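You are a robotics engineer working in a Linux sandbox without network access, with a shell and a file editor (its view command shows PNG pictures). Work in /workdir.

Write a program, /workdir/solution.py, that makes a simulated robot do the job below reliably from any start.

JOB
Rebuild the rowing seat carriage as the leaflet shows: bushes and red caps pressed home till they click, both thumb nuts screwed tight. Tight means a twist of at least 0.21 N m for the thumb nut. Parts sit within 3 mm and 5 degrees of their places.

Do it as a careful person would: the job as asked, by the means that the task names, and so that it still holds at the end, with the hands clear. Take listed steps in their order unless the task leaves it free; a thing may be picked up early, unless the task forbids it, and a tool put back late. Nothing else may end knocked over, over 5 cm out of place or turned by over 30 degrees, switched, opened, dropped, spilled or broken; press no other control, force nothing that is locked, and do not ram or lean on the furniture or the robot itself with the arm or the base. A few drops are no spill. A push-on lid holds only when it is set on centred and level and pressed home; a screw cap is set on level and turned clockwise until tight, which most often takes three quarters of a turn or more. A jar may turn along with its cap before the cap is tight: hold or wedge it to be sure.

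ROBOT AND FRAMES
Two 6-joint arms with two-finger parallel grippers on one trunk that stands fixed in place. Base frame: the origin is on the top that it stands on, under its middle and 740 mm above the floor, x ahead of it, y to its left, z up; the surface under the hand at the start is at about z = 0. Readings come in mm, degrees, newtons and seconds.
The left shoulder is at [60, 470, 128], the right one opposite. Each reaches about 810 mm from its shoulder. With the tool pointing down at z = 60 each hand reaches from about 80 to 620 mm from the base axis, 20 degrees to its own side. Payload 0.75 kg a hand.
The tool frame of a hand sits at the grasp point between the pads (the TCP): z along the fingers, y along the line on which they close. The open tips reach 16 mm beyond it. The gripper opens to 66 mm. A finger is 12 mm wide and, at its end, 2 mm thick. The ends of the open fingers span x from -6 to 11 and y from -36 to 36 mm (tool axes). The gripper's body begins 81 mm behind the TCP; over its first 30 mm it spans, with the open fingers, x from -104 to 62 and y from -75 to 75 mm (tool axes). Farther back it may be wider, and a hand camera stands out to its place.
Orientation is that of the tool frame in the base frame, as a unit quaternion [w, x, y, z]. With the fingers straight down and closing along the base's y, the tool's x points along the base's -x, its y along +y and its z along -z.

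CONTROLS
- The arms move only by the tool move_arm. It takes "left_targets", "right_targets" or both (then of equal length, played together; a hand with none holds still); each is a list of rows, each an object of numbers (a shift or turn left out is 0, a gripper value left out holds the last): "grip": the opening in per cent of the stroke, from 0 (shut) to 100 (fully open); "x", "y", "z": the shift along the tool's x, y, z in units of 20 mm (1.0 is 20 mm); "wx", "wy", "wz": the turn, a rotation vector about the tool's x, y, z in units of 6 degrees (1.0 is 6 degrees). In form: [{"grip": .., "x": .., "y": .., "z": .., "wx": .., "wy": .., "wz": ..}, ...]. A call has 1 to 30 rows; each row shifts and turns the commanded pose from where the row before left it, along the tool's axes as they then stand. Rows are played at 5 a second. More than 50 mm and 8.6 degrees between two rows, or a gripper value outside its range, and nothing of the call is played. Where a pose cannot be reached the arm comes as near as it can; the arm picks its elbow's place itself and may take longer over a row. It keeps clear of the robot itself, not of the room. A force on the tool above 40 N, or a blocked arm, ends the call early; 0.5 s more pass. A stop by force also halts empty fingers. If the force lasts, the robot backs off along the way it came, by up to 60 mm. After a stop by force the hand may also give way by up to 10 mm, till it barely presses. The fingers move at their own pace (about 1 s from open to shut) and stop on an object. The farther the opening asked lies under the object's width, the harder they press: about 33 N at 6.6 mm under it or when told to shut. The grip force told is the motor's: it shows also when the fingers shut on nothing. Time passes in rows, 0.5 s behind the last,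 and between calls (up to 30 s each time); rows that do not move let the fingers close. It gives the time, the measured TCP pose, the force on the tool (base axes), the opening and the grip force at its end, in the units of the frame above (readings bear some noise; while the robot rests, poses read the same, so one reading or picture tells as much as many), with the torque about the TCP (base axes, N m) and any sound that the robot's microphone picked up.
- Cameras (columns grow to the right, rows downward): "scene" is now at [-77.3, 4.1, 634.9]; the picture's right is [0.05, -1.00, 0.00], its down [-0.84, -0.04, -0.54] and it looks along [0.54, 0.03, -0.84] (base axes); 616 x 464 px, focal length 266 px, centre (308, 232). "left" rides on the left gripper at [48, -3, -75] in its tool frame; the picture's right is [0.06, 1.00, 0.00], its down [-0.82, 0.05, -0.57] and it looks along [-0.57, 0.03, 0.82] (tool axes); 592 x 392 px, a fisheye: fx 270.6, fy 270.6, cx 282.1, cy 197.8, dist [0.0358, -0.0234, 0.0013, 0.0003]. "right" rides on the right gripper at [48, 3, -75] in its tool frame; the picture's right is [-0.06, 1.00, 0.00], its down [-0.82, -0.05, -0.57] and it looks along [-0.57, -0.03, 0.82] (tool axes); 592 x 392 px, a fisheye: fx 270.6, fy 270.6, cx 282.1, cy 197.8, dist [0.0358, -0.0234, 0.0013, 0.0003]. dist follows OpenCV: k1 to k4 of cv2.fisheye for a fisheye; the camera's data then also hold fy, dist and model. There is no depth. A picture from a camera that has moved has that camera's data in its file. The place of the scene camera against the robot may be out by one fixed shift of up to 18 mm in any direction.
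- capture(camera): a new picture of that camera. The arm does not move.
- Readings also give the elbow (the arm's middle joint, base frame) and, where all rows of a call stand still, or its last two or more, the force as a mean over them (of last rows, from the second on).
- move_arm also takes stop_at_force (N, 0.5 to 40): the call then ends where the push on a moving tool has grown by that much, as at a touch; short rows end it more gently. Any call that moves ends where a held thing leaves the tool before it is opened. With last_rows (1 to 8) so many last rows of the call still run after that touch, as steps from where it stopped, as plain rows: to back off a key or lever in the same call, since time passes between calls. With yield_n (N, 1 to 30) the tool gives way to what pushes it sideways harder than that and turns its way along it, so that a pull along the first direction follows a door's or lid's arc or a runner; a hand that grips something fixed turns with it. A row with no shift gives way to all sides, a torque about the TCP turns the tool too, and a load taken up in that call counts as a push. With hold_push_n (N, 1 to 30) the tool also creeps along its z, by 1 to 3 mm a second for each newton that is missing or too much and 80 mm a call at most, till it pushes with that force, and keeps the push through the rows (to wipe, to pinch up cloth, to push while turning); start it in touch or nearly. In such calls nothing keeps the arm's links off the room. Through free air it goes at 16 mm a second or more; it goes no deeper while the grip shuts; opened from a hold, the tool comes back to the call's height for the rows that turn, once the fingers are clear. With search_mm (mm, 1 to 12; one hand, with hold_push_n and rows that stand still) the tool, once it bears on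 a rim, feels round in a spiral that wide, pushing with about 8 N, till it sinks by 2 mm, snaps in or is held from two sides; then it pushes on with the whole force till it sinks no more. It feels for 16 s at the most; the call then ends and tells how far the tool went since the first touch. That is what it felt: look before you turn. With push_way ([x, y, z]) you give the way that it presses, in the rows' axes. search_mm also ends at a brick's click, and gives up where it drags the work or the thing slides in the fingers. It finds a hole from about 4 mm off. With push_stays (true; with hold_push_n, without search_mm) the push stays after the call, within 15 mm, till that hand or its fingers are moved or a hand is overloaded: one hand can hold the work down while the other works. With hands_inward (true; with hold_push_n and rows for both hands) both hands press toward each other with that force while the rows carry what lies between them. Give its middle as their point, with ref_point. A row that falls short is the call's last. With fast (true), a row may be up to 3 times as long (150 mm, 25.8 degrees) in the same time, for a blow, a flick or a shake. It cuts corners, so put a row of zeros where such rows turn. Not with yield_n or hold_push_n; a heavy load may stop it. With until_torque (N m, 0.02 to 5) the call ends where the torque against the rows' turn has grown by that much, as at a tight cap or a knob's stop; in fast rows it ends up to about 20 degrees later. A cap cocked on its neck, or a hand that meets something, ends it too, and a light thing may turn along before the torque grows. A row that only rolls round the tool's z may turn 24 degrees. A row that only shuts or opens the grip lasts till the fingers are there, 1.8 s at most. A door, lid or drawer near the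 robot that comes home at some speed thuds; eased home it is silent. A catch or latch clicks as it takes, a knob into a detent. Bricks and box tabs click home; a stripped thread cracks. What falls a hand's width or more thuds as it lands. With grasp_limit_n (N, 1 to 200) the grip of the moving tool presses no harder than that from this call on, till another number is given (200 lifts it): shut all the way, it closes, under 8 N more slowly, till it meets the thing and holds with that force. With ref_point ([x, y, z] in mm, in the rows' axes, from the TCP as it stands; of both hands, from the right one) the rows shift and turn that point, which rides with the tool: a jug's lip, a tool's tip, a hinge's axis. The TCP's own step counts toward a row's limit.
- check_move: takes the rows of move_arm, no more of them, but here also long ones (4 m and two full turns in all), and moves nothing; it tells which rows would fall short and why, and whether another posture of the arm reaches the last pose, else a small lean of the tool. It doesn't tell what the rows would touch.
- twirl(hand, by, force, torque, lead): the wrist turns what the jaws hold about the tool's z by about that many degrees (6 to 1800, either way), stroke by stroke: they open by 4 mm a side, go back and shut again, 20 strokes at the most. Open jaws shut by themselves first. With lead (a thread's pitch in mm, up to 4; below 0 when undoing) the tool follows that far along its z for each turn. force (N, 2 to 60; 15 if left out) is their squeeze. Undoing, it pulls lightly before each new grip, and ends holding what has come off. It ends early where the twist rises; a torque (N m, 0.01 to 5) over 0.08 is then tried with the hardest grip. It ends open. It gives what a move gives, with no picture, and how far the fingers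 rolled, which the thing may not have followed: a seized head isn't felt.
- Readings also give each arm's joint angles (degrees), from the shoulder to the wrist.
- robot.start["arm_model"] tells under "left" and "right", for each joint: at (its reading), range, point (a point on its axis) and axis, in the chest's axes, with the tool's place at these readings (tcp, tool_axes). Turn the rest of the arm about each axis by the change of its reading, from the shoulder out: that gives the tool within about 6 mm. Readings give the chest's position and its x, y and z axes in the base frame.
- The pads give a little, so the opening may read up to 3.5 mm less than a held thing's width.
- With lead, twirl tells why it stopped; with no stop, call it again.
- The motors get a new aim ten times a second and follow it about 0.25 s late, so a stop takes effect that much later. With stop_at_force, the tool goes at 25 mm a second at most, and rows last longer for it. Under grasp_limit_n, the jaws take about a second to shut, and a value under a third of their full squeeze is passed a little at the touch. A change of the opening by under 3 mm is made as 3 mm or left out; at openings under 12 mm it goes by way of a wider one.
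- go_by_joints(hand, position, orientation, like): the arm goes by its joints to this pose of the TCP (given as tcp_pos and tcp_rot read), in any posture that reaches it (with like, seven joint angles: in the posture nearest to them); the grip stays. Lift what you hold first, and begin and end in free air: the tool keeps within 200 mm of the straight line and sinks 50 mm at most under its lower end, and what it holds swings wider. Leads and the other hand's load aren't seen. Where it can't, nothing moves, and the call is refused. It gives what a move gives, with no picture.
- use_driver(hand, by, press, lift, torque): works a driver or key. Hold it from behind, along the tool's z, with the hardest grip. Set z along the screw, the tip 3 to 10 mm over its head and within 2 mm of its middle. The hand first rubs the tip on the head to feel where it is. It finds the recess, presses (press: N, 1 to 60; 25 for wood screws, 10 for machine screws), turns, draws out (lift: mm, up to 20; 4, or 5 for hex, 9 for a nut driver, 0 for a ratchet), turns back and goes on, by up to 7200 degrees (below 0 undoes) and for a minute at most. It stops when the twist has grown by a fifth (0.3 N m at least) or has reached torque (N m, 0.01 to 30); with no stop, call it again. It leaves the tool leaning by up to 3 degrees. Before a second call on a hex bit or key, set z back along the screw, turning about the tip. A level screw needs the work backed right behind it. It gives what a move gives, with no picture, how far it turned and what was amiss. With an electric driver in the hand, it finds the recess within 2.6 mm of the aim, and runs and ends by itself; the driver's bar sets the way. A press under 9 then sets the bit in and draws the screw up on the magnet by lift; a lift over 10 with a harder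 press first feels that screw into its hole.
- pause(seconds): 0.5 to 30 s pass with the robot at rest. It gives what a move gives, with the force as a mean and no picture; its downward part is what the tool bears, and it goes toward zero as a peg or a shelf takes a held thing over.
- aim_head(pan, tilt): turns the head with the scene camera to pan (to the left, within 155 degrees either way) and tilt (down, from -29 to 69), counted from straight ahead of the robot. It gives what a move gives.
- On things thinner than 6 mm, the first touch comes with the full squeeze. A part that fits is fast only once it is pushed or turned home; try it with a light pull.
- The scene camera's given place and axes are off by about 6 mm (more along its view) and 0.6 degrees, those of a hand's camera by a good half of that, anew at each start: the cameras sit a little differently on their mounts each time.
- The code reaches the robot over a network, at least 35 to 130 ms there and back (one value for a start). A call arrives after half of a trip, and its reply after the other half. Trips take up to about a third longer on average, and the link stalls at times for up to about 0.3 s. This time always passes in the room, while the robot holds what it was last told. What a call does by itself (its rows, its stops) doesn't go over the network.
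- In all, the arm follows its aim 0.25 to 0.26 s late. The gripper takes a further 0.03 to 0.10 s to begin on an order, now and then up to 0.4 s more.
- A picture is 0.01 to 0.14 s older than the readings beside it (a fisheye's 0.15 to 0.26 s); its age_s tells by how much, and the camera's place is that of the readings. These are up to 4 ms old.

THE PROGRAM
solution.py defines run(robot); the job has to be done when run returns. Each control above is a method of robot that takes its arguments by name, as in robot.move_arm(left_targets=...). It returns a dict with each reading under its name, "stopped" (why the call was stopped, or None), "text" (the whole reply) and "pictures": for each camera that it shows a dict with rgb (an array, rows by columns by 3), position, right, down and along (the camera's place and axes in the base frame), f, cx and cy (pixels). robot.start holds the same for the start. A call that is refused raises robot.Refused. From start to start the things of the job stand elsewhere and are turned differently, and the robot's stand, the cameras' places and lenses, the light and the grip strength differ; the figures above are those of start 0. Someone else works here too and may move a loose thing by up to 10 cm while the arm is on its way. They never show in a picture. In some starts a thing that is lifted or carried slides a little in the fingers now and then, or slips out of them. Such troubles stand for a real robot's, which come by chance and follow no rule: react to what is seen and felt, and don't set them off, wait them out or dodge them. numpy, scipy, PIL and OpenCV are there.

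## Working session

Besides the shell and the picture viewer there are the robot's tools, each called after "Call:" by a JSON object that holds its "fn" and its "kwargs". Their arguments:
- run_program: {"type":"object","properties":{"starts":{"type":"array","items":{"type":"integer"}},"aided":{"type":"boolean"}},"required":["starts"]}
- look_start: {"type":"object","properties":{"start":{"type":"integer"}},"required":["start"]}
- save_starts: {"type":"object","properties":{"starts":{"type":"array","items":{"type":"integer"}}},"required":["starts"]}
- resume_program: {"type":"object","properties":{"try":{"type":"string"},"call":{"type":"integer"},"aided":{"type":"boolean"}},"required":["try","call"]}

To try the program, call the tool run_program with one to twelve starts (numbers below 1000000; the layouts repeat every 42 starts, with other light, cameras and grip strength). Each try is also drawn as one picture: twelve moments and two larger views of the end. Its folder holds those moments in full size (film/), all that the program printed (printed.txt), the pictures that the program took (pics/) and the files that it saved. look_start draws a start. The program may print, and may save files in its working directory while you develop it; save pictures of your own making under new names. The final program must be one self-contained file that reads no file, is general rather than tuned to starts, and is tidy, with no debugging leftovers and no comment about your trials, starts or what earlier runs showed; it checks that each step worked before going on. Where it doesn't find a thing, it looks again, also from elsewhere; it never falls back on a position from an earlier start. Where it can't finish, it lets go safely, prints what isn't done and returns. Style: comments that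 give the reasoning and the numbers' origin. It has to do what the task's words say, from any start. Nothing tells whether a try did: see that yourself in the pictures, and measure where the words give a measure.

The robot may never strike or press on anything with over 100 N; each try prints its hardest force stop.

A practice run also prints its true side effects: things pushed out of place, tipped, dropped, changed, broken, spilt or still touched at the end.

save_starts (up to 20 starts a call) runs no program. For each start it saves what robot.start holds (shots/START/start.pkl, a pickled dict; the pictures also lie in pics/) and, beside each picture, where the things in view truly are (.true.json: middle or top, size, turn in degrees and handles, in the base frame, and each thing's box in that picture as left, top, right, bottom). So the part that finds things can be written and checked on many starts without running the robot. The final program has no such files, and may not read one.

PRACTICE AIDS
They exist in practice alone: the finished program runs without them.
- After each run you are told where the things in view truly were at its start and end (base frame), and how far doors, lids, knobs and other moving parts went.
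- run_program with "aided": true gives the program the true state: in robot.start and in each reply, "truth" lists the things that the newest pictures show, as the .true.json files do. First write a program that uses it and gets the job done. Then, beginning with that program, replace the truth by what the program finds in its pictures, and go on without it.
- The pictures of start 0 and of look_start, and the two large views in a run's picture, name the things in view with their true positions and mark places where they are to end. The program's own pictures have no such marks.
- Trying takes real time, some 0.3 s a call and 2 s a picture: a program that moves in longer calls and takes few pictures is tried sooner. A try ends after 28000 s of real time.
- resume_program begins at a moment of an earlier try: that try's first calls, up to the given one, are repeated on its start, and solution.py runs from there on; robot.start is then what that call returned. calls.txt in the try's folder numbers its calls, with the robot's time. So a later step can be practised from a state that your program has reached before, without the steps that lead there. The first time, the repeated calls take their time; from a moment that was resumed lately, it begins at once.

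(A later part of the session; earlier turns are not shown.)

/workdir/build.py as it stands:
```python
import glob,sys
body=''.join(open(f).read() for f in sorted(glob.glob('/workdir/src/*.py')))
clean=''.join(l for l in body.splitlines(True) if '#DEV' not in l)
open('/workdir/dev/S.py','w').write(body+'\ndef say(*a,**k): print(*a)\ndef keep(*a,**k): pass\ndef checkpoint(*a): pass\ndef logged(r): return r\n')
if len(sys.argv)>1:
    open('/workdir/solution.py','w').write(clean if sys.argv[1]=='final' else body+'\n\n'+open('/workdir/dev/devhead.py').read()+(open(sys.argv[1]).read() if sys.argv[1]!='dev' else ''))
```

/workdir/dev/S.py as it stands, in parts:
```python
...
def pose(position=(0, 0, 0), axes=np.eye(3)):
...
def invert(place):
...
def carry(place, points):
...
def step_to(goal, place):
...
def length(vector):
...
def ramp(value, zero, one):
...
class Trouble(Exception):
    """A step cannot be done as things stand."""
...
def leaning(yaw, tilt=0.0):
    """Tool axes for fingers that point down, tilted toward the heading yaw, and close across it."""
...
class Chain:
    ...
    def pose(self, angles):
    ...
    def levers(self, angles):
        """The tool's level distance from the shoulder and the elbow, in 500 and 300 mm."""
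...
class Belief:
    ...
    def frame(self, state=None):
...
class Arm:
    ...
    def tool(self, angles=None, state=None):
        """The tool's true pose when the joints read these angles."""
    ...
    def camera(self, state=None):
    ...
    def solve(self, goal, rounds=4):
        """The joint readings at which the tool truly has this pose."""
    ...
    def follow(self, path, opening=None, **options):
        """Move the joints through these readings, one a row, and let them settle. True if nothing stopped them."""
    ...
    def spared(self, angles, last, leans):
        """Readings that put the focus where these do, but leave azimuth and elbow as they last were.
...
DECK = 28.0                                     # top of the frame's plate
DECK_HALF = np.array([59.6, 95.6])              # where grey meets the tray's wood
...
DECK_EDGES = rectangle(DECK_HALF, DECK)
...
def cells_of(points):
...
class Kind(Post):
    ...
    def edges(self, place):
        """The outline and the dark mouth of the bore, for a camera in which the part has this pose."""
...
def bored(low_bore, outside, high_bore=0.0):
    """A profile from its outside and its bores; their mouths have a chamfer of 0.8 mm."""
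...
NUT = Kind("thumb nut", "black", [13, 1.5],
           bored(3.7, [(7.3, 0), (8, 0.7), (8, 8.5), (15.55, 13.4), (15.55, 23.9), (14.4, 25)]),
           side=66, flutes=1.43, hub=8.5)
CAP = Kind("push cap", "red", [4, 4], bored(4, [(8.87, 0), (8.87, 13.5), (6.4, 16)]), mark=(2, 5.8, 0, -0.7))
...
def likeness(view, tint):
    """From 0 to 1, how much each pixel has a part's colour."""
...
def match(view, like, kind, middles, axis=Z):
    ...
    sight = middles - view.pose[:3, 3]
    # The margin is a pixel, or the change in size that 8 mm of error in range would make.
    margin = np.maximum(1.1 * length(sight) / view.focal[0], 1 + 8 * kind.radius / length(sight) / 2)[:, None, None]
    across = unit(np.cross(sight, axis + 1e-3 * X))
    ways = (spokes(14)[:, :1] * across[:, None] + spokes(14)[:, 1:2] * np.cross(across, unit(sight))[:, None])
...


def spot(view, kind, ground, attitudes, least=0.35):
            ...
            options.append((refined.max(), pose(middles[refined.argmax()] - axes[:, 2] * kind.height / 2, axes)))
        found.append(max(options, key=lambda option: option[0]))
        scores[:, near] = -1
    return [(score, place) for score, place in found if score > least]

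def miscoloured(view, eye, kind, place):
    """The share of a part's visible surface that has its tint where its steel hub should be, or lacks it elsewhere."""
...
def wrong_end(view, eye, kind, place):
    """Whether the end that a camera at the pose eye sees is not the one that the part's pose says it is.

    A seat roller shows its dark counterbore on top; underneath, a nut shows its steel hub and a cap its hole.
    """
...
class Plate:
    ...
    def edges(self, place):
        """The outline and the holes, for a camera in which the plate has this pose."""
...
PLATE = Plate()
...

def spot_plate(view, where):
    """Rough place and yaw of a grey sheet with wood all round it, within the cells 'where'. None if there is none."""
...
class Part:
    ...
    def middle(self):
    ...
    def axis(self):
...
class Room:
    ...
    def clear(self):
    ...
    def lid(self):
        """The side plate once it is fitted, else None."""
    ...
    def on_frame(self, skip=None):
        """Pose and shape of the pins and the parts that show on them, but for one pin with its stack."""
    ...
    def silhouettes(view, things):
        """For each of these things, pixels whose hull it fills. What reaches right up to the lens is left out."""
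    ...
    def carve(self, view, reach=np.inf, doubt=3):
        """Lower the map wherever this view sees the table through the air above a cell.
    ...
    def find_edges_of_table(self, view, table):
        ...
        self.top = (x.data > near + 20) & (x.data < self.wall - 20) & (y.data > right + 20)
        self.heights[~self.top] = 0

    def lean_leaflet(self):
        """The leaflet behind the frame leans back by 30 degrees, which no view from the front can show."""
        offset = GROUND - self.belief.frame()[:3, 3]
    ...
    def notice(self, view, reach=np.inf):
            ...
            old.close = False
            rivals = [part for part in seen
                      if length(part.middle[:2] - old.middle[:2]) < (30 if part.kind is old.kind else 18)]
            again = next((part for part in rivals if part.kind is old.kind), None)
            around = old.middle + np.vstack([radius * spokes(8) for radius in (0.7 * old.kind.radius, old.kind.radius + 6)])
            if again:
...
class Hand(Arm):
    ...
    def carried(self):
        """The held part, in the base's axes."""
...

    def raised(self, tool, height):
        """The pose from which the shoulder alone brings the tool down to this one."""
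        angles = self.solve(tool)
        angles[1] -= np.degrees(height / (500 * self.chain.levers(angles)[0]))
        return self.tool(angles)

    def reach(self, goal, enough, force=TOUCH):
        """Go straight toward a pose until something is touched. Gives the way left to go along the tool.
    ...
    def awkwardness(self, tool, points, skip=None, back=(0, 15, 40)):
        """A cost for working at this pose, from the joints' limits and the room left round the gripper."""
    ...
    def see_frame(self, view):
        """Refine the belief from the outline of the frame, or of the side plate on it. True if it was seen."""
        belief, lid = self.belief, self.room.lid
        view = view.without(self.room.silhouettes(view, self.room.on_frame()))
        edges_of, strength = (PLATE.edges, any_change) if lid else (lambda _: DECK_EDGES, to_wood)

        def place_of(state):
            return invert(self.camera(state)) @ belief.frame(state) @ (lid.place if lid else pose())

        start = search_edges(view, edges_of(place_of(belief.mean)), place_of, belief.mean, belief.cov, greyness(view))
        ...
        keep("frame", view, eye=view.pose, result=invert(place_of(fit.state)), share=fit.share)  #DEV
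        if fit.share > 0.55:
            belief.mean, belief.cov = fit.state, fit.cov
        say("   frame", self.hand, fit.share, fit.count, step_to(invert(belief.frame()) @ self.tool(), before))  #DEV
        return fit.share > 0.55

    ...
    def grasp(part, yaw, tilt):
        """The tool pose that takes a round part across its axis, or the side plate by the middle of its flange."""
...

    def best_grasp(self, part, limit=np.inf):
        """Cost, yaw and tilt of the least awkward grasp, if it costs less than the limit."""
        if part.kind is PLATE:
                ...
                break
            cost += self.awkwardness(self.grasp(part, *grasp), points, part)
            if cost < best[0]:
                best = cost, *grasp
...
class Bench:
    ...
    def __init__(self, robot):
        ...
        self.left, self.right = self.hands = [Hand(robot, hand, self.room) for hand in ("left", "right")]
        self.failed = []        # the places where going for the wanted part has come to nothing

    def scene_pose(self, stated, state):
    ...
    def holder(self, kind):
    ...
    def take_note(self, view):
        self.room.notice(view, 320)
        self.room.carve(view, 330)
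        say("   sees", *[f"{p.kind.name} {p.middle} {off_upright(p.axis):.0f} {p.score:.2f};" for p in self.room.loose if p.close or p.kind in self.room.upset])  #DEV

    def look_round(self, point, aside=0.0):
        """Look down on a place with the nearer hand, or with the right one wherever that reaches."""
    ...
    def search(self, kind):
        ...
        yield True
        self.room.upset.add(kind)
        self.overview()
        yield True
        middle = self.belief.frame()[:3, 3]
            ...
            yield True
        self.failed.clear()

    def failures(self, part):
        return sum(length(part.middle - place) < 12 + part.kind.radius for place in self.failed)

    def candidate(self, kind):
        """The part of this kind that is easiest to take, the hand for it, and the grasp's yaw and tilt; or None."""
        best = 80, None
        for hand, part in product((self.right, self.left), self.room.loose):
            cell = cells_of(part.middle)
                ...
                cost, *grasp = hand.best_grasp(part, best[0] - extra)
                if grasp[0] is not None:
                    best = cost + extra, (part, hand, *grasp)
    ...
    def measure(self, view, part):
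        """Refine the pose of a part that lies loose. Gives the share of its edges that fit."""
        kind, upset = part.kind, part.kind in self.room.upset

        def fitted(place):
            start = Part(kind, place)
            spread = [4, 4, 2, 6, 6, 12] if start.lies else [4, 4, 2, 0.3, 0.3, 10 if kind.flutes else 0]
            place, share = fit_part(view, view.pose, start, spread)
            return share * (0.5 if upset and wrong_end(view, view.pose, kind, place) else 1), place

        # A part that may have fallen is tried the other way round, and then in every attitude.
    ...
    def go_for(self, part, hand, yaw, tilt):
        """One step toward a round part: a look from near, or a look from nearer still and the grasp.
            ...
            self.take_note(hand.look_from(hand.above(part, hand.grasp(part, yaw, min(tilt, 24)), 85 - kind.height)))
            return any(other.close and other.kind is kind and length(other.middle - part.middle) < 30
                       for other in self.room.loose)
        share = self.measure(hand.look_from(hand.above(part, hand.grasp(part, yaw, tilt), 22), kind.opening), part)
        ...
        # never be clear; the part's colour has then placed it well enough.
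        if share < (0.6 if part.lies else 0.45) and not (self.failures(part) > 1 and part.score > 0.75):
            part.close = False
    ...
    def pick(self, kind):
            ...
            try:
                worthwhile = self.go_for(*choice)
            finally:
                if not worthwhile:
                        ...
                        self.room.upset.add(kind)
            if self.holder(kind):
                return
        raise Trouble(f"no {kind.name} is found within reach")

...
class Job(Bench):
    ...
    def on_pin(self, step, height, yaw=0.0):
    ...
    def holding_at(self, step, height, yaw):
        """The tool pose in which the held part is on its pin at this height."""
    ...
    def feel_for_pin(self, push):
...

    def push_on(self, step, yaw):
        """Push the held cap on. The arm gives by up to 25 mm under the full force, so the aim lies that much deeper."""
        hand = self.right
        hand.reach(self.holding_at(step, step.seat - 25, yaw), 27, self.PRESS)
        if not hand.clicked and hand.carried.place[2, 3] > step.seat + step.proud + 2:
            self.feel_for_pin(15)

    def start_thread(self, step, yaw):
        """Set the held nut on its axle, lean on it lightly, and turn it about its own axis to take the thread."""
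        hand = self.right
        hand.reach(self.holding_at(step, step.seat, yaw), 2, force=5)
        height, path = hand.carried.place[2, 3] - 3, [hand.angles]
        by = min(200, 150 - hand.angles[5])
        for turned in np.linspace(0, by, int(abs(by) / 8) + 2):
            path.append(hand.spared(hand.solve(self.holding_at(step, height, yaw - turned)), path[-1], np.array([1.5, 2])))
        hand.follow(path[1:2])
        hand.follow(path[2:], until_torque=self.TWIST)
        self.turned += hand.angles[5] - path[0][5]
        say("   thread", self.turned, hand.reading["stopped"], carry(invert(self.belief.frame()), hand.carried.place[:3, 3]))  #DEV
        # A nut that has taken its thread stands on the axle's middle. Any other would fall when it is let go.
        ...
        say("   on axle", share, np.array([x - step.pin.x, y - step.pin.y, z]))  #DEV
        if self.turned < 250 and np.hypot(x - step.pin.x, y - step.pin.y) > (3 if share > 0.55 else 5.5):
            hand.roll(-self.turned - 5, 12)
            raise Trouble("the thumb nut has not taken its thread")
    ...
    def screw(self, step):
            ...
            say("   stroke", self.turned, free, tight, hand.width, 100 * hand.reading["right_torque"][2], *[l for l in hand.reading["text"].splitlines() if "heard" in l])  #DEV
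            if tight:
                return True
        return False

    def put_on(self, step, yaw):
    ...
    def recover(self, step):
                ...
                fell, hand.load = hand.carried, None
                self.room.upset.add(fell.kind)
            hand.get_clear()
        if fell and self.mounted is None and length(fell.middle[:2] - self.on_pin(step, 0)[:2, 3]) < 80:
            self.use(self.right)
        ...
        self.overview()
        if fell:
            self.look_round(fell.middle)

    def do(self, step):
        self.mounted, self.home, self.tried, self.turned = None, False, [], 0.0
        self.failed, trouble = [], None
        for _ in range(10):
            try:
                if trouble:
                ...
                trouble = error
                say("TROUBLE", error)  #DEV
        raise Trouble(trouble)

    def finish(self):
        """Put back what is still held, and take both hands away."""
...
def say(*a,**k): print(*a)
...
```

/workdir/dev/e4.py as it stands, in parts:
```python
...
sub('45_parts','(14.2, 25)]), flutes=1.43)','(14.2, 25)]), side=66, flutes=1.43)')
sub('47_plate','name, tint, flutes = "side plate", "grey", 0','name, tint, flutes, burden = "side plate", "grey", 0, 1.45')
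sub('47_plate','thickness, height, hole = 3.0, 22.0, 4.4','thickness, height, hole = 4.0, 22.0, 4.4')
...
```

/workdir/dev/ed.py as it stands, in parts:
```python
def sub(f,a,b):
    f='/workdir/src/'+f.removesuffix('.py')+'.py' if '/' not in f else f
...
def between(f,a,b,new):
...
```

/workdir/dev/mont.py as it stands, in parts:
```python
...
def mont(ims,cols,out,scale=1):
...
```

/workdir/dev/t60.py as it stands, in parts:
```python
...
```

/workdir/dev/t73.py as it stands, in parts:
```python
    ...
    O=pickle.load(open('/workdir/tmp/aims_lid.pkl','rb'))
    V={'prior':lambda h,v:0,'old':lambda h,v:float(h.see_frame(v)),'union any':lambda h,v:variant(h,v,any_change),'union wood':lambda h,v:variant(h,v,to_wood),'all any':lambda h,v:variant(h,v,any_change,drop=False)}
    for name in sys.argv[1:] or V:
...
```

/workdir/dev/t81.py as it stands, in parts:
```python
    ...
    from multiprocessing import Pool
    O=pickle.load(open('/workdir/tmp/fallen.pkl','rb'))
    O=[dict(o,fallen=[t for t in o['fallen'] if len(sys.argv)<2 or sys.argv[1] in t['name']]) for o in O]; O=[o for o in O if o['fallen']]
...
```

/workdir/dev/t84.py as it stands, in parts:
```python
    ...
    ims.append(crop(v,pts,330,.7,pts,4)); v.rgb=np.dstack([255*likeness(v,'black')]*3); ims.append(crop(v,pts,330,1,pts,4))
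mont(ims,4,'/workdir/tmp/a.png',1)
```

```bash
cd /workdir/dev; python3 t85.py "[(9,b,8.8,t) for b in(4.3,4.5,4.7) for t in(12.6,13)]"; grep -n "NUT\b" ../src/*.py | cut -c1-170
```

```text
20
(9, 4.3, 8.8, 12.6) [0.89 0.14] [0.97 0.05]
(9, 4.3, 8.8, 13) [0.88 0.14] [0.97 0.05]
(9, 4.5, 8.8, 12.6) [0.9  0.14] [0.97 0.05]
(9, 4.5, 8.8, 13) [0.89 0.14] [0.97 0.05]
(9, 4.7, 8.8, 12.6) [0.88 0.13] [0.97 0.05]
(9, 4.7, 8.8, 13) [0.88 0.13] [0.97 0.05]
../src/45_parts.py:95:NUT = Kind("thumb nut", "black", [13, 1.5],
../src/45_parts.py:99:KINDS = [RING, SEAT_ROLLER, BUSH, GUIDE_ROLLER, SLEEVE, NUT, CAP]
../src/70_job.py:276:    (SLEEVE, THIN_PINS, 50, 0), (PLATE, [ALL_PINS], 90.5, 0), (NUT, AXLES, 94.5, 6.5), (CAP, THIN_PINS, 94.5, 6)) for pin in pins]
../src/70_job.py:310:            wound = max(hand.chain.angles(tool)[5] + 30, 0) / 50 if step.kind is NUT and hand.load else 0
../src/70_job.py:400:            hand.grip(NUT.opening - 2)
../src/70_job.py:405:            if not hand.holds(NUT):
../src/70_job.py:421:        {NUT: self.start_thread, CAP: self.push_on}.get(kind, self.lower)(step, yaw)
../src/70_job.py:425:        if kind is NUT:
```

```bash
cd /workdir/dev; cat > e.py <<'E'
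from ed import *
sub('45_parts','bored(3.7, [(7.3, 0), (8, 0.7), (8, 8.5), (15.55, 13.4), (15.55, 23.9), (14.4, 25)]),','bored(4.4, [(8.2, 0), (9, 0.8), (9, 8.8), (15.55, 12.8), (15.55, 23.9), (14.4, 25)]),')
sub('45_parts','hub=8.5)','hub=8.8)')
sub('45_parts','''    A seat roller shows its dark counterbore on top; underneath, a nut shows its steel hub and a cap its hole.''','''    A seat roller shows its dark counterbore on top, and a cap its hole underneath.''')
sub('70_job','''            return share * (0.5 if upset and wrong_end(view, view.pose, kind, place) else 1), place
''','''            # An outline may fit in a wrong attitude, but the colours do not. Highlights miscolour up to a tenth.
            if upset and kind.hub:
                share -= 2 * max(miscoloured(view, view.pose, kind, place) - 0.1, 0)
            return share * (0.5 if upset and wrong_end(view, view.pose, kind, place) else 1), place
''')
E
python3 e.py; cd ..; python3 build.py; cd dev; cp ../tmp/fallen_res.pkl ../tmp/fallen_res0.pkl; cat > t86.py <<'E'
from t81 import *
from mont import mont
O={(o['run'],o['n']):o for o in pickle.load(open('/workdir/tmp/fallen.pkl','rb'))}; R=pickle.load(open('/workdir/tmp/'+sys.argv[3],'rb'))
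X=[r for r in R if eval(sys.argv[1],globals(),r)]; print(len(X)); X=X[::max(1,-(-len(X)//int(sys.argv[2])))]; ims=[]
for r in X:
    v,room,_=setup(O[r['run'],r['n']]); kind=K[r['kind']]; pts=[]
    place=r.get('place')
    if place is not None: pts=v.project(carry(place,kind.edges(invert(v.pose)@place).points))
    box=v.project(r['true']+1.6*kind.radius*np.vstack([np.eye(3),-np.eye(3)]))
    im=crop(v,box,165,1,pts[::3]); v.rgb=np.dstack([255*likeness(v,kind.tint)*v.usable+60*(1-v.usable)]*3); im=np.hstack([im,crop(v,box,165,1)])
    cv2.putText(im,f"{r['run'][1:3]}_{r['run'][9:]} {r['n']} t{r['tilt']} d{r['dist']:.0f} sc{r.get('score',0):.2f} sh{r.get('share',0):.2f}",(2,12),0,.42,(0,255,255),1); ims.append(im)
mont(ims,4,'/workdir/tmp/a.png',1)
E
python3 t86.py "kind=='seat roller' and locals().get('score',0)<.55" 24 fallen_res0.pkl; python3 t81.py nut
```

```text
53
('thumb nut', 'down', np.False_) scene n=3 found=3 score [0.74 0.77] att ok 0 err [11. 11.]
('thumb nut', 'down', np.False_) far n=7 found=6 score [0.52 0.61] att ok 5 err [2. 3.]
('thumb nut', 'down', np.False_) near n=24 found=24 score [0.51 0.62] att ok 10 err [4. 9.] | good 23 (accepted 23) wrong-accepted 0 share [0.68 0.78]
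('thumb nut', 'down', np.True_) scene n=1 found=0
('thumb nut', 'down', np.True_) near n=8 found=8 score [0.63 0.7 ] att ok 2 err [ 5. 10.] | good 0 (accepted 0) wrong-accepted 2 share [0.26 0.52]
('thumb nut', 'lies', np.False_) scene n=4 found=4 score [0.91 0.93] att ok 4 err [2. 3.]
('thumb nut', 'lies', np.False_) far n=12 found=12 score [0.55 0.66] att ok 12 err [ 3. 11.]
('thumb nut', 'lies', np.False_) near n=32 found=32 score [0.6 0.8] att ok 31 err [ 4. 11.] | good 27 (accepted 24) wrong-accepted 2 share [0.47 0.86]
('thumb nut', 'lies', np.True_) scene n=1 found=1 score [0.53 0.53] att ok 1 err [9. 9.]
('thumb nut', 'lies', np.True_) near n=12 found=11 score [0.56 0.76] att ok 11 err [ 5. 15.] | good 9 (accepted 8) wrong-accepted 1 share [0.38 0.76]
false thumb nut 91 [ 0 27 35 22  6  1]
time 0.3701885480147142 1.5970459175109863
```

View /workdir/tmp/a.png

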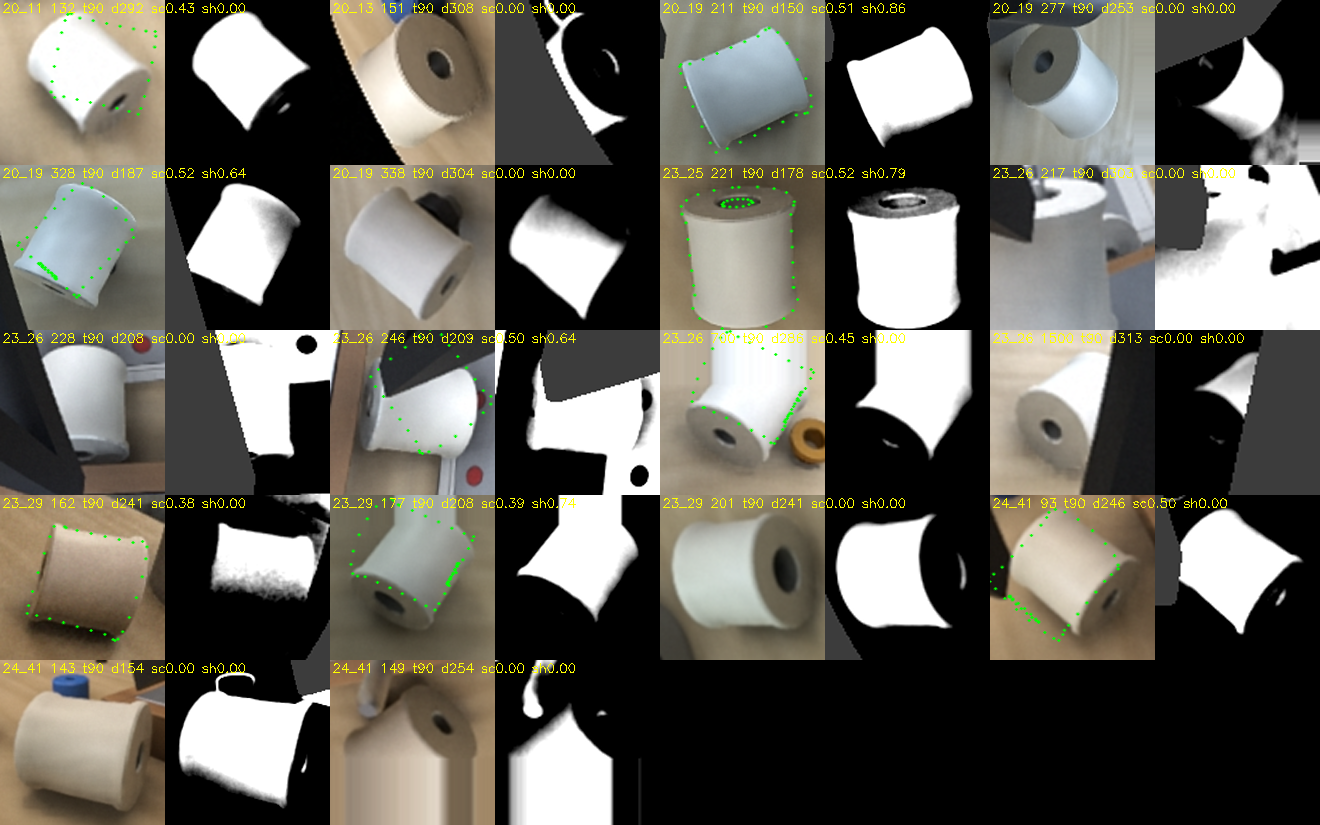

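```bash
cd /workdir/dev; cat > e.py <<'E'
from ed import *
# --- matching
sub('45_parts','''    # The margin is a pixel, or the change in size that 8 mm of error in range would make.
    margin = np.maximum(1.1 * length(sight) / view.focal[0], 1 + 8 * kind.radius / length(sight) / 2)[:, None, None]
''','''    # The margin is a pixel, or the change in size that 8 mm of error in range would make. A part that
    # lies needs more, as its heading is only tried in steps.
    slack = 1 + 4 * kind.radius / length(sight) + 0.03 * kind.height * length(axis[:2])
    margin = np.maximum(1.1 * length(sight) / view.focal[0], slack)[:, None, None]
''')
sub('45_parts','''        found.append(max(options, key=lambda option: option[0]))
''','''        # With so many other attitudes to try, one of them often does a little better than the upright by chance.
        found.append(max(options, key=lambda option: option[0] + 0.06 * (option[1][2, 2] > 0.9)))
''')
# --- the map
sub('50_room','''        self.heights[~self.top] = 0
''','''        self.heights[~self.top] = 0
        # Only the leaflets along the wall are tall. The other job's largest plate stands 120 mm high.
        self.heights[self.top & (x.data < self.wall - 200)] = 150
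''')
sub('50_room','''            rivals = [part for part in seen
                      if length(part.middle[:2] - old.middle[:2]) < (30 if part.kind is old.kind else 18)]
            again = next((part for part in rivals if part.kind is old.kind), None)
''','''            # A part that lies may have rolled on a little.
            ways = {part: length(part.middle[:2] - old.middle[:2]) for part in seen}
            rivals = [part for part in seen if ways[part] < (30 + 30 * old.lies if part.kind is old.kind else 18)]
            again = min((part for part in rivals if part.kind is old.kind), key=ways.get, default=None)
''')
# --- the frame under the plate
sub('47_plate','''def spot_plate(''','''def covered_edges(place, lid):
    """The outline of the frame with the side plate at the pose lid, for a camera in which the frame has this pose.

    Where the plate is seen against the frame's own grey its edge is too faint, and is left out.
    """
    eye, plate = invert(place)[:3, 3], PLATE.edges(place @ lid)

    def clear_of(half, height, edges):
        crossing = eye + (edges.points - eye) * (height - eye[2]) / (edges.points[:, 2:] - eye[2])
        return only(edges, (abs(crossing[:, :2]) > half + 1).any(1))

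    return joined([clear_of(DECK_HALF, DECK, plate._replace(points=carry(lid, plate.points))),
                   clear_of(PLATE.half, lid[2, 3], clear_of(PLATE.half, lid[2, 3] + PLATE.thickness, DECK_EDGES))])


def spot_plate(''')
sub('60_hand','''        edges_of, strength = (PLATE.edges, any_change) if lid else (lambda _: DECK_EDGES, to_wood)

        def place_of(state):
            return invert(self.camera(state)) @ belief.frame(state) @ (lid.place if lid else pose())
''','''        strength = any_change if lid else to_wood

        def edges_of(place):
            return covered_edges(place, lid.place) if lid else DECK_EDGES

        def place_of(state):
            return invert(self.camera(state)) @ belief.frame(state)
''')
sub('60_hand','''"""Refine the belief from the outline of the frame, or of the side plate on it. True if it was seen."""''','''"""Refine the belief from the outline of the frame. True if it was seen."""''')
sub('60_hand','''        if fit.share > 0.55:
            belief.mean, belief.cov = fit.state, fit.cov
''','''        if fit.share > 0.52:
            belief.mean, belief.cov = fit.state, fit.cov
''')
sub('60_hand','return fit.share > 0.55','return fit.share > 0.52')
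sub('60_hand','''    def raised(self, tool, height):
        """The pose from which the shoulder alone brings the tool down to this one."""
        angles = self.solve(tool)
        angles[1] -= np.degrees(height / (500 * self.chain.levers(angles)[0]))
        return self.tool(angles)
''','''    def lowered(self, angles, depth):
        """These joint readings, after the shoulder alone has brought the tool down by so much."""
        return angles + np.eye(6)[1] * np.degrees(depth / (500 * self.chain.levers(angles)[0]))

    def raised(self, tool, height):
        """The pose from which the shoulder alone brings the tool down to this one."""
        return self.tool(self.lowered(self.solve(tool), -height))
''')
sub('60_hand','''    def best_grasp(self, part, limit=np.inf):
        """Cost, yaw and tilt of the least awkward grasp, if it costs less than the limit."""''','''    def best_grasp(self, part, limit=np.inf, failed=()):
        """Cost, yaw and tilt of the least awkward grasp, if it costs less than the limit.

        A grasp costs more for each of the failed tool poses that it is turned like.
        """''')
sub('60_hand','''            cost += self.awkwardness(self.grasp(part, *grasp), points, part)
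''','''            tool = self.grasp(part, *grasp)
            cost += self.awkwardness(tool, points, part) + 8 * sum(length(step_to(tool, other)[3:]) < 20 for other in failed)
''')
# --- fetching
sub('70_job','''        self.failed = []        # the places where going for the wanted part has come to nothing
''','''        self.failed = []        # the tool poses from which going for the wanted part has come to nothing
        self.searches = 0       # how often the whole table has been searched for it
''')
sub('70_job','''        self.room.carve(view, 330)
        say("   sees"''','''        self.room.carve(view, 450)
        say("   sees"''')
sub('70_job','''        self.room.carve(view, 330)
        self.take_note(view)''','''        self.room.carve(view, 450)
        self.take_note(view)''')
sub('70_job','''        self.failed.clear()

    def failures(self, part):
        return sum(length(part.middle - place) < 12 + part.kind.radius for place in self.failed)
''','''        self.failed, self.searches = [], self.searches + 1

    def failures(self, part):
        return [tool for tool in self.failed if length(part.middle - tool[:3, 3]) < 12 + part.kind.radius]
''')
between('70_job','        best = 80, None\n','                if grasp[0] is not None:','''        best = 90, None
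        for hand, part in product((self.right, self.left), self.room.loose):
            cell, failed = cells_of(part.middle), self.failures(part)
            if part.kind is kind and (part.sure or self.room.top[cell]) and not (part.close and self.room.clutter[cell]):
                # The left hand has to pass the part on, a poor match may be no part at all,
                # and one that has fallen on the frame is in the way.
                doubt = 18 * len(failed) if part.sure else 40 * len(failed) + 90 * ramp(part.score, 0.7, 0.25)
                in_the_way = part.middle[2] > DECK and part.sure
                extra = 3 * (hand is self.left) + doubt - 8 * part.close - 25 * in_the_way
                cost, *grasp = hand.best_grasp(part, best[0] - extra, failed)
''')
sub('70_job','''        kind, upset = part.kind, part.kind in self.room.upset

''','''        kind, upset = part.kind, part.kind in self.room.upset
        view = view.without(self.room.silhouettes(view, self.room.on_frame()))

''')
sub('70_job','''            return any(other.close and other.kind is kind and length(other.middle - part.middle) < 30
''','''            return any(other.close and other.kind is kind and length(other.middle - part.middle) < 30 + 30 * part.lies
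''')
sub('70_job','not (self.failures(part) > 1 and part.score > 0.75)','not (len(self.failures(part)) > 1 and part.score > 0.75)')
between('70_job','            try:\n                worthwhile = self.go_for','            if self.holder(kind):\n                return\n        raise Trouble(f"no','''            part, _, *grasp = choice
            try:
                worthwhile = self.go_for(*choice)
            finally:
                if not worthwhile:
                    self.failed.append(pose(part.middle, leaning(*grasp)))
                    if len(self.failures(part)) > 1:
                        self.room.upset.add(kind)
''')
# --- caps and nuts
between('70_job','    def push_on(self','    def start_thread','''    def push_on(self, step, yaw):
        """Set the held cap on its pin lightly, as a hard push on its rim would tip it in the fingers, and push it on.

        The arm gives by up to 25 mm under the full force, so the aim lies that much deeper.
        """
        hand = self.right
        hand.reach(self.holding_at(step, step.seat + step.proud - 3, yaw), 4, force=6)
        say("   cap at", carry(invert(self.belief.frame()), hand.carried.place[:3, 3]) - [step.pin.x, step.pin.y, 0])  #DEV
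        if not hand.clicked and hand.carried.place[2, 3] > step.pin.top - 2:
            self.feel_for_pin(8)
        if not hand.clicked:
            hand.reach(self.holding_at(step, step.seat - 25, yaw), 27, self.PRESS)
        if not hand.clicked and hand.carried.place[2, 3] > step.seat + step.proud + 2:
            self.feel_for_pin(15)

''')
between('70_job','        hand.reach(self.holding_at(step, step.seat, yaw), 2, force=5)','        say("   thread"','''        hand.reach(self.holding_at(step, step.seat + step.proud - 4, yaw), 7, force=5)
        # The shoulder leans on the nut and the wrist alone turns it: a large joint that reverses would lift it off.
        touch, path = hand.carried.place[2, 3], [hand.lowered(hand.angles, 4)]
        by = min(200, 150 - hand.angles[5])
        for turned in np.linspace(0, by, int(abs(by) / 8) + 2):
            angles = hand.spared(hand.solve(self.holding_at(step, touch - 4, yaw - turned)), path[0], np.array([6, 6]))
            path.append(np.r_[path[0][:3], angles[3:]])
        hand.follow(path[:2])
        hand.follow(path[2:], until_torque=self.TWIST)
        self.turned += hand.angles[5] - path[0][5]
''')
sub('70_job','say("   thread", self.turned,','say("   thread", touch, self.turned,')
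sub('70_job','''        if self.turned < 250 and np.hypot(x - step.pin.x, y - step.pin.y) > (3 if share > 0.55 else 5.5):
''','''        aside = np.hypot(x - step.pin.x, y - step.pin.y) > (3 if share > 0.55 else 5.5)
        if self.turned < 250 and (aside or hand.carried.place[2, 3] > touch + 2.5):
''')
sub('70_job','''            if tight:
                return True
''','''            if tight:
                # One that stops well before the end of its thread has met something other than its seat.
                return self.turned > self.THREAD - 500
''')
sub('70_job','''                self.room.upset.add(kind)
                raise Trouble(f"the {kind.name} is not on its pin")''','''                self.room.upset.add(kind)
                self.lost_at = self.on_pin(step, 0)[:3, 3]
                raise Trouble(f"the {kind.name} is not on its pin")''')
sub('70_job','''                self.room.upset.add(fell.kind)
''','''                self.room.upset.add(fell.kind)
                self.lost_at = fell.middle
''')
sub('70_job','''        if fell:
            self.look_round(fell.middle)
''','''        if self.lost_at is not None:
            point, self.lost_at = self.lost_at, None
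            self.look_round(point)
''')
sub('70_job','''        self.failed, trouble = [], None
        for _ in range(10):
''','''        self.failed, self.searches, self.lost_at, trouble = [], 0, None, None
        for _ in range(10):
''')
sub('70_job','''                say("TROUBLE", error)  #DEV
''','''                say("TROUBLE", error)  #DEV
            if self.searches > 1:
                break
''')
E
python3 e.py; cd ..; python3 build.py; cd dev; sed -i "s/'old':lambda/'new':lambda/" t73.py; python3 t73.py new "union any" 2>&1 | tail -12; python3 t60.py 60 | tail -5 | cut -c1-200; python3 t81.py
```

```text
new
   11 22 mean [-0.82 -0.22 -1.39  1.  ] sd [0.94 0.69 0.57 0.  ] max 2.3 minshare 1.0
   12 20 mean [-1.09  0.27  0.15  1.  ] sd [0.61 0.77 2.39 0.  ] max 2.4 minshare 1.0
   13 21 mean [0.84 0.68 0.07 1.  ] sd [0.49 0.83 0.54 0.  ] max 2.4 minshare 1.0
   14 17 mean [ 0.86 -0.15  0.59  1.  ] sd [0.76 0.47 0.8  0.  ] max 2.0 minshare 1.0
union any
   11 22 mean [-0.82 -0.22 -1.39  0.92] sd [0.94 0.69 0.57 0.09] max 2.3 minshare 0.62
   12 20 mean [-1.09  0.27  0.15  0.88] sd [0.62 0.77 2.39 0.08] max 2.4 minshare 0.63
   13 21 mean [0.83 0.67 0.12 0.95] sd [0.5  0.83 0.59 0.04] max 2.4 minshare 0.82
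   14 17 mean [ 0.86 -0.14  0.62  0.91] sd [0.76 0.43 0.9  0.05] max 2.0 minshare 0.85
candidate spacer ring 3.0145613589248876 left [112.75 299.25   4.  ] [0. 0. 1.] 0.96711034 -72.79234030115656 0
   sees spacer ring [112.75 296.75   4.  ] 0 0.97;
candidate spacer ring -4.989155721459751 left [112.75 296.75   4.  ] [0. 0. 1.] 0.96903276 -73.02641231378938 0
   near 0.7941176470588235 [-1.08 -0.25 -1.03  0.    0.01 -0.  ]
end 60
('bronze bush', 'down', np.False_) scene n=4 found=4 score [0.89 0.9 ] att ok 2 err [3. 7.]
('bronze bush', 'down', np.False_) far n=12 found=12 score [0.79 0.89] att ok 3 err [4. 4.]
('bronze bush', 'down', np.False_) near n=10 found=10 score [0.87 0.95] att ok 2 err [4. 5.] | good 9 (accepted 9) wrong-accepted 0 share [0.69 0.83]
('bronze bush', 'down', np.True_) scene n=1 found=0
('bronze bush', 'down', np.True_) far n=5 found=5 score [0.51 0.68] att ok 3 err [6. 6.]
('bronze bush', 'down', np.True_) near n=5 found=4 score [0.73 0.78] att ok 1 err [5. 6.] | good 1 (accepted 1) wrong-accepted 2 share [0.58 0.67]
('bronze bush', 'lies', np.False_) scene n=2 found=2 score [0.9  0.92] att ok 1 err [4. 5.]
('bronze bush', 'lies', np.False_) far n=6 found=6 score [0.86 0.92] att ok 6 err [3. 3.]
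('bronze bush', 'lies', np.False_) near n=22 found=22 score [0.96 0.99] att ok 21 err [2. 4.] | good 22 (accepted 21) wrong-accepted 0 share [0.72 0.89]
('push cap', 'down', np.False_) scene n=2 found=2 score [1. 1.] att ok 0 err [5. 5.]
('push cap', 'down', np.False_) far n=2 found=2 score [0.94 0.94] att ok 0 err [3. 4.]
('push cap', 'down', np.False_) near n=4 found=4 score [0.98 0.98] att ok 0 err [3. 4.] | good 4 (accepted 4) wrong-accepted 0 share [0.85 0.86]
('push cap', 'down', np.True_) scene n=4 found=4 score [0.58 0.78] att ok 0 err [4. 4.]
('push cap', 'down', np.True_) far n=4 found=3 score [0.82 0.9 ] att ok 0 err [2. 3.]
('push cap', 'down', np.True_) near n=20 found=20 score [0.78 0.95] att ok 0 err [3. 5.] | good 15 (accepted 15) wrong-accepted 4 share [0.65 0.74]
('push cap', 'lies', np.False_) scene n=7 found=7 score [0.92 0.96] att ok 0 err [2. 6.]
('push cap', 'lies', np.False_) far n=8 found=8 score [0.58 0.82] att ok 8 err [4. 5.]
('push cap', 'lies', np.False_) near n=28 found=28 score [0.87 0.97] att ok 18 err [4. 7.] | good 25 (accepted 25) wrong-accepted 3 share [0.74 0.9 ]
('push cap', 'lies', np.True_) scene n=11 found=11 score [0.63 0.86] att ok 7 err [ 5. 14.]
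('push cap', 'lies', np.True_) near n=62 found=62 score [0.86 0.95] att ok 50 err [ 3. 19.] | good 46 (accepted 46) wrong-accepted 16 share [0.69 0.81]
('seat roller', 'down', np.False_) near n=6 found=6 score [0.69 0.82] att ok 0 err [2. 3.] | good 6 (accepted 6) wrong-accepted 0 share [0.77 0.79]
('seat roller', 'lies', np.False_) scene n=10 found=8 score [0.78 0.85] att ok 8 err [2. 3.]
('seat roller', 'lies', np.False_) far n=25 found=17 score [0.49 0.65] att ok 17 err [ 5. 16.]
('seat roller', 'lies', np.False_) near n=57 found=55 score [0.55 0.86] att ok 55 err [ 4. 11.] | good 50 (accepted 41) wrong-accepted 0 share [0.48 0.75]
('seat roller', 'lies', np.True_) scene n=1 found=1 score [0.84 0.84] att ok 1 err [27. 27.]
('seat roller', 'lies', np.True_) far n=7 found=0
('seat roller', 'lies', np.True_) near n=3 found=2 score [0.66 0.67] att ok 2 err [28. 29.] | good 0 (accepted 0) wrong-accepted 1 share [0.5  0.56]
('spacer ring', 'lies', np.False_) scene n=2 found=2 score [0.97 0.97] att ok 2 err [1. 2.]
('spacer ring', 'lies', np.False_) far n=5 found=5 score [0.72 0.79] att ok 5 err [2. 3.]
('spacer ring', 'lies', np.False_) near n=11 found=11 score [0.54 0.61] att ok 9 err [3. 9.] | good 9 (accepted 9) wrong-accepted 1 share [0.61 0.69]
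('spacer ring', 'up', np.True_) scene n=1 found=0
('spacer ring', 'up', np.True_) near n=2 found=0
('spacer sleeve', 'lies', np.False_) scene n=1 found=1 score [0.94 0.94] att ok 1 err [5. 5.]
('spacer sleeve', 'lies', np.False_) far n=1 found=1 score [0.99 0.99] att ok 1 err [2. 2.]
('spacer sleeve', 'lies', np.False_) near n=2 found=2 score [0.98 0.99] att ok 2 err [3. 4.] | good 2 (accepted 2) wrong-accepted 0 share [0.76 0.76]
('thumb nut', 'down', np.False_) scene n=3 found=3 score [0.74 0.77] att ok 0 err [11. 11.]
('thumb nut', 'down', np.False_) far n=7 found=6 score [0.62 0.69] att ok 0 err [4. 8.]
('thumb nut', 'down', np.False_) near n=24 found=24 score [0.6  0.74] att ok 2 err [ 8. 13.] | good 23 (accepted 23) wrong-accepted 0 share [0.68 0.8 ]
('thumb nut', 'down', np.True_) scene n=1 found=0
('thumb nut', 'down', np.True_) near n=8 found=8 score [0.74 0.87] att ok 0 err [ 8. 10.] | good 0 (accepted 0) wrong-accepted 2 share [0.25 0.53]
('thumb nut', 'lies', np.False_) scene n=4 found=4 score [0.91 0.91] att ok 3 err [2. 4.]
('thumb nut', 'lies', np.False_) far n=12 found=12 score [0.68 0.86] att ok 12 err [ 4. 11.]
('thumb nut', 'lies', np.False_) near n=32 found=32 score [0.77 0.97] att ok 32 err [ 7. 11.] | good 30 (accepted 27) wrong-accepted 1 share [0.56 0.86]
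('thumb nut', 'lies', np.True_) scene n=1 found=1 score [0.53 0.53] att ok 1 err [9. 9.]
('thumb nut', 'lies', np.True_) near n=12 found=12 score [0.66 0.78] att ok 12 err [ 4. 11.] | good 7 (accepted 7) wrong-accepted 3 share [0.5  0.76]
false bronze bush 52 [ 1 16 12 17  6  0]
false push cap 2 [0 0 0 2 0 0]
false seat roller 308 [108  78  41  58  20   3]
false spacer ring 15 [1 4 5 1 3 1]
false spacer sleeve 11 [0 5 2 1 3 0]
false thumb nut 144 [ 6 54 46 31  6  1]
time 0.28655822324022423 0.984493302983164
```

```bash
cd /workdir/dev; python3 t82.py "'share' in locals() and kind!='thumb nut' and not (abs(tilt2-tilt)<15 and length(err2)<9 and share>(.6 if 25<tilt2<155 else .45))" 36; python3 - <<'E'
import pickle
R=pickle.load(open('/workdir/tmp/fallen_res.pkl','rb'))
for r in R:
    for f in r['false']:
        if f[0]>.62: print(r['run'],r['n'],r['kind'],r['cam'],f,r['true'].round())
E
```

```text
47
020_start11 130 seat roller scene (np.float32(0.64), [495.0, -58.0, 25.0], np.False_) [227. 116.  24.]
020_start12 741 thumb nut scene (np.float32(0.8), [356.0, -176.0, 44.0], np.False_) [ 318. -153.  110.]
020_start13 138 seat roller scene (np.float32(0.63), [533.0, -33.0, 25.0], np.False_) [157.  59.  24.]
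020_start13 151 seat roller right (np.float32(0.68), [534.0, -89.0, 25.0], np.False_) [157.  59.  24.]
020_start13 151 seat roller right (np.float32(0.66), [426.0, -314.0, 25.0], np.False_) [157.  59.  24.]
020_start13 151 seat roller right (np.float32(0.64), [312.0, -261.0, 25.0], np.False_) [157.  59.  24.]
020_start19 273 seat roller right (np.float32(0.69), [118.0, -168.0, 25.0], np.False_) [ 140. -158.   48.]
020_start19 320 seat roller right (np.float32(0.63), [322.0, -290.0, 25.0], np.False_) [ 139. -159.   48.]
020_start19 330 seat roller right (np.float32(0.77), [122.0, -180.0, 25.0], np.False_) [ 139. -159.   48.]
020_start19 341 seat roller right (np.float32(0.74), [127.0, -180.0, 25.0], np.False_) [ 139. -159.   48.]
020_start19 343 seat roller right (np.float32(0.72), [115.0, -166.0, 25.0], np.True_) [ 139. -159.   48.]
023_start21 597 thumb nut scene (np.float32(0.64), [269.0, -550.0, 14.0], np.False_) [ 240. -299.   15.]
023_start22 212 bronze bush right (np.float32(0.65), [387.0, -278.0, 11.0], np.False_) [416. -85.  12.]
023_start22 234 bronze bush right (np.float32(0.64), [374.0, -190.0, 11.0], np.True_) [416. -85.  12.]
023_start23 419 spacer sleeve scene (np.float32(0.68), [318.0, 382.0, 8.0], np.False_) [386. 218.   8.]
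023_start23 419 spacer sleeve scene (np.float32(0.67), [338.0, 383.0, 8.0], np.False_) [386. 218.   8.]
023_start23 419 spacer sleeve scene (np.float32(0.66), [645.0, 534.0, 8.0], np.False_) [386. 218.   8.]
023_start24 53 spacer ring right (np.float32(0.63), [301.0, -10.0, 39.0], np.True_) [332. -12.  91.]
023_start24 57 spacer ring right (np.float32(0.63), [354.0, -22.0, 39.0], np.True_) [332. -12.  91.]
023_start26 210 seat roller right (np.float32(0.68), [466.0, 73.0, 25.0], np.False_) [424. -87.  24.]
023_start26 215 seat roller right (np.float32(0.65), [398.0, -354.0, 25.0], np.False_) [424. -87.  24.]
023_start26 228 seat roller right (np.float32(0.66), [401.0, -387.0, 25.0], np.False_) [424. -87.  24.]
023_start26 228 seat roller right (np.float32(0.64), [539.0, -171.0, 25.0], np.False_) [424. -87.  24.]
023_start26 1113 seat roller right (np.float32(0.69), [462.0, -85.0, 25.0], np.False_) [ 90. 113.  23.]
023_start29 199 seat roller right (np.float32(0.63), [63.0, 7.0, 25.0], np.False_) [117. -18.  24.]
023_start31 90 spacer ring left (np.float32(0.65), [386.0, 28.0, 11.0], np.True_) [362.  41.  11.]
023_start31 110 spacer ring right (np.float32(0.81), [397.0, 198.0, 11.0], np.False_) [362.  41.  11.]
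024_start36 436 thumb nut scene (np.float32(0.63), [406.0, 312.0, 14.0], np.False_) [ 174. -156.   13.]
024_start36 636 thumb nut scene (np.float32(0.63), [378.0, 313.0, 14.0], np.False_) [  82. -145.   15.]
```

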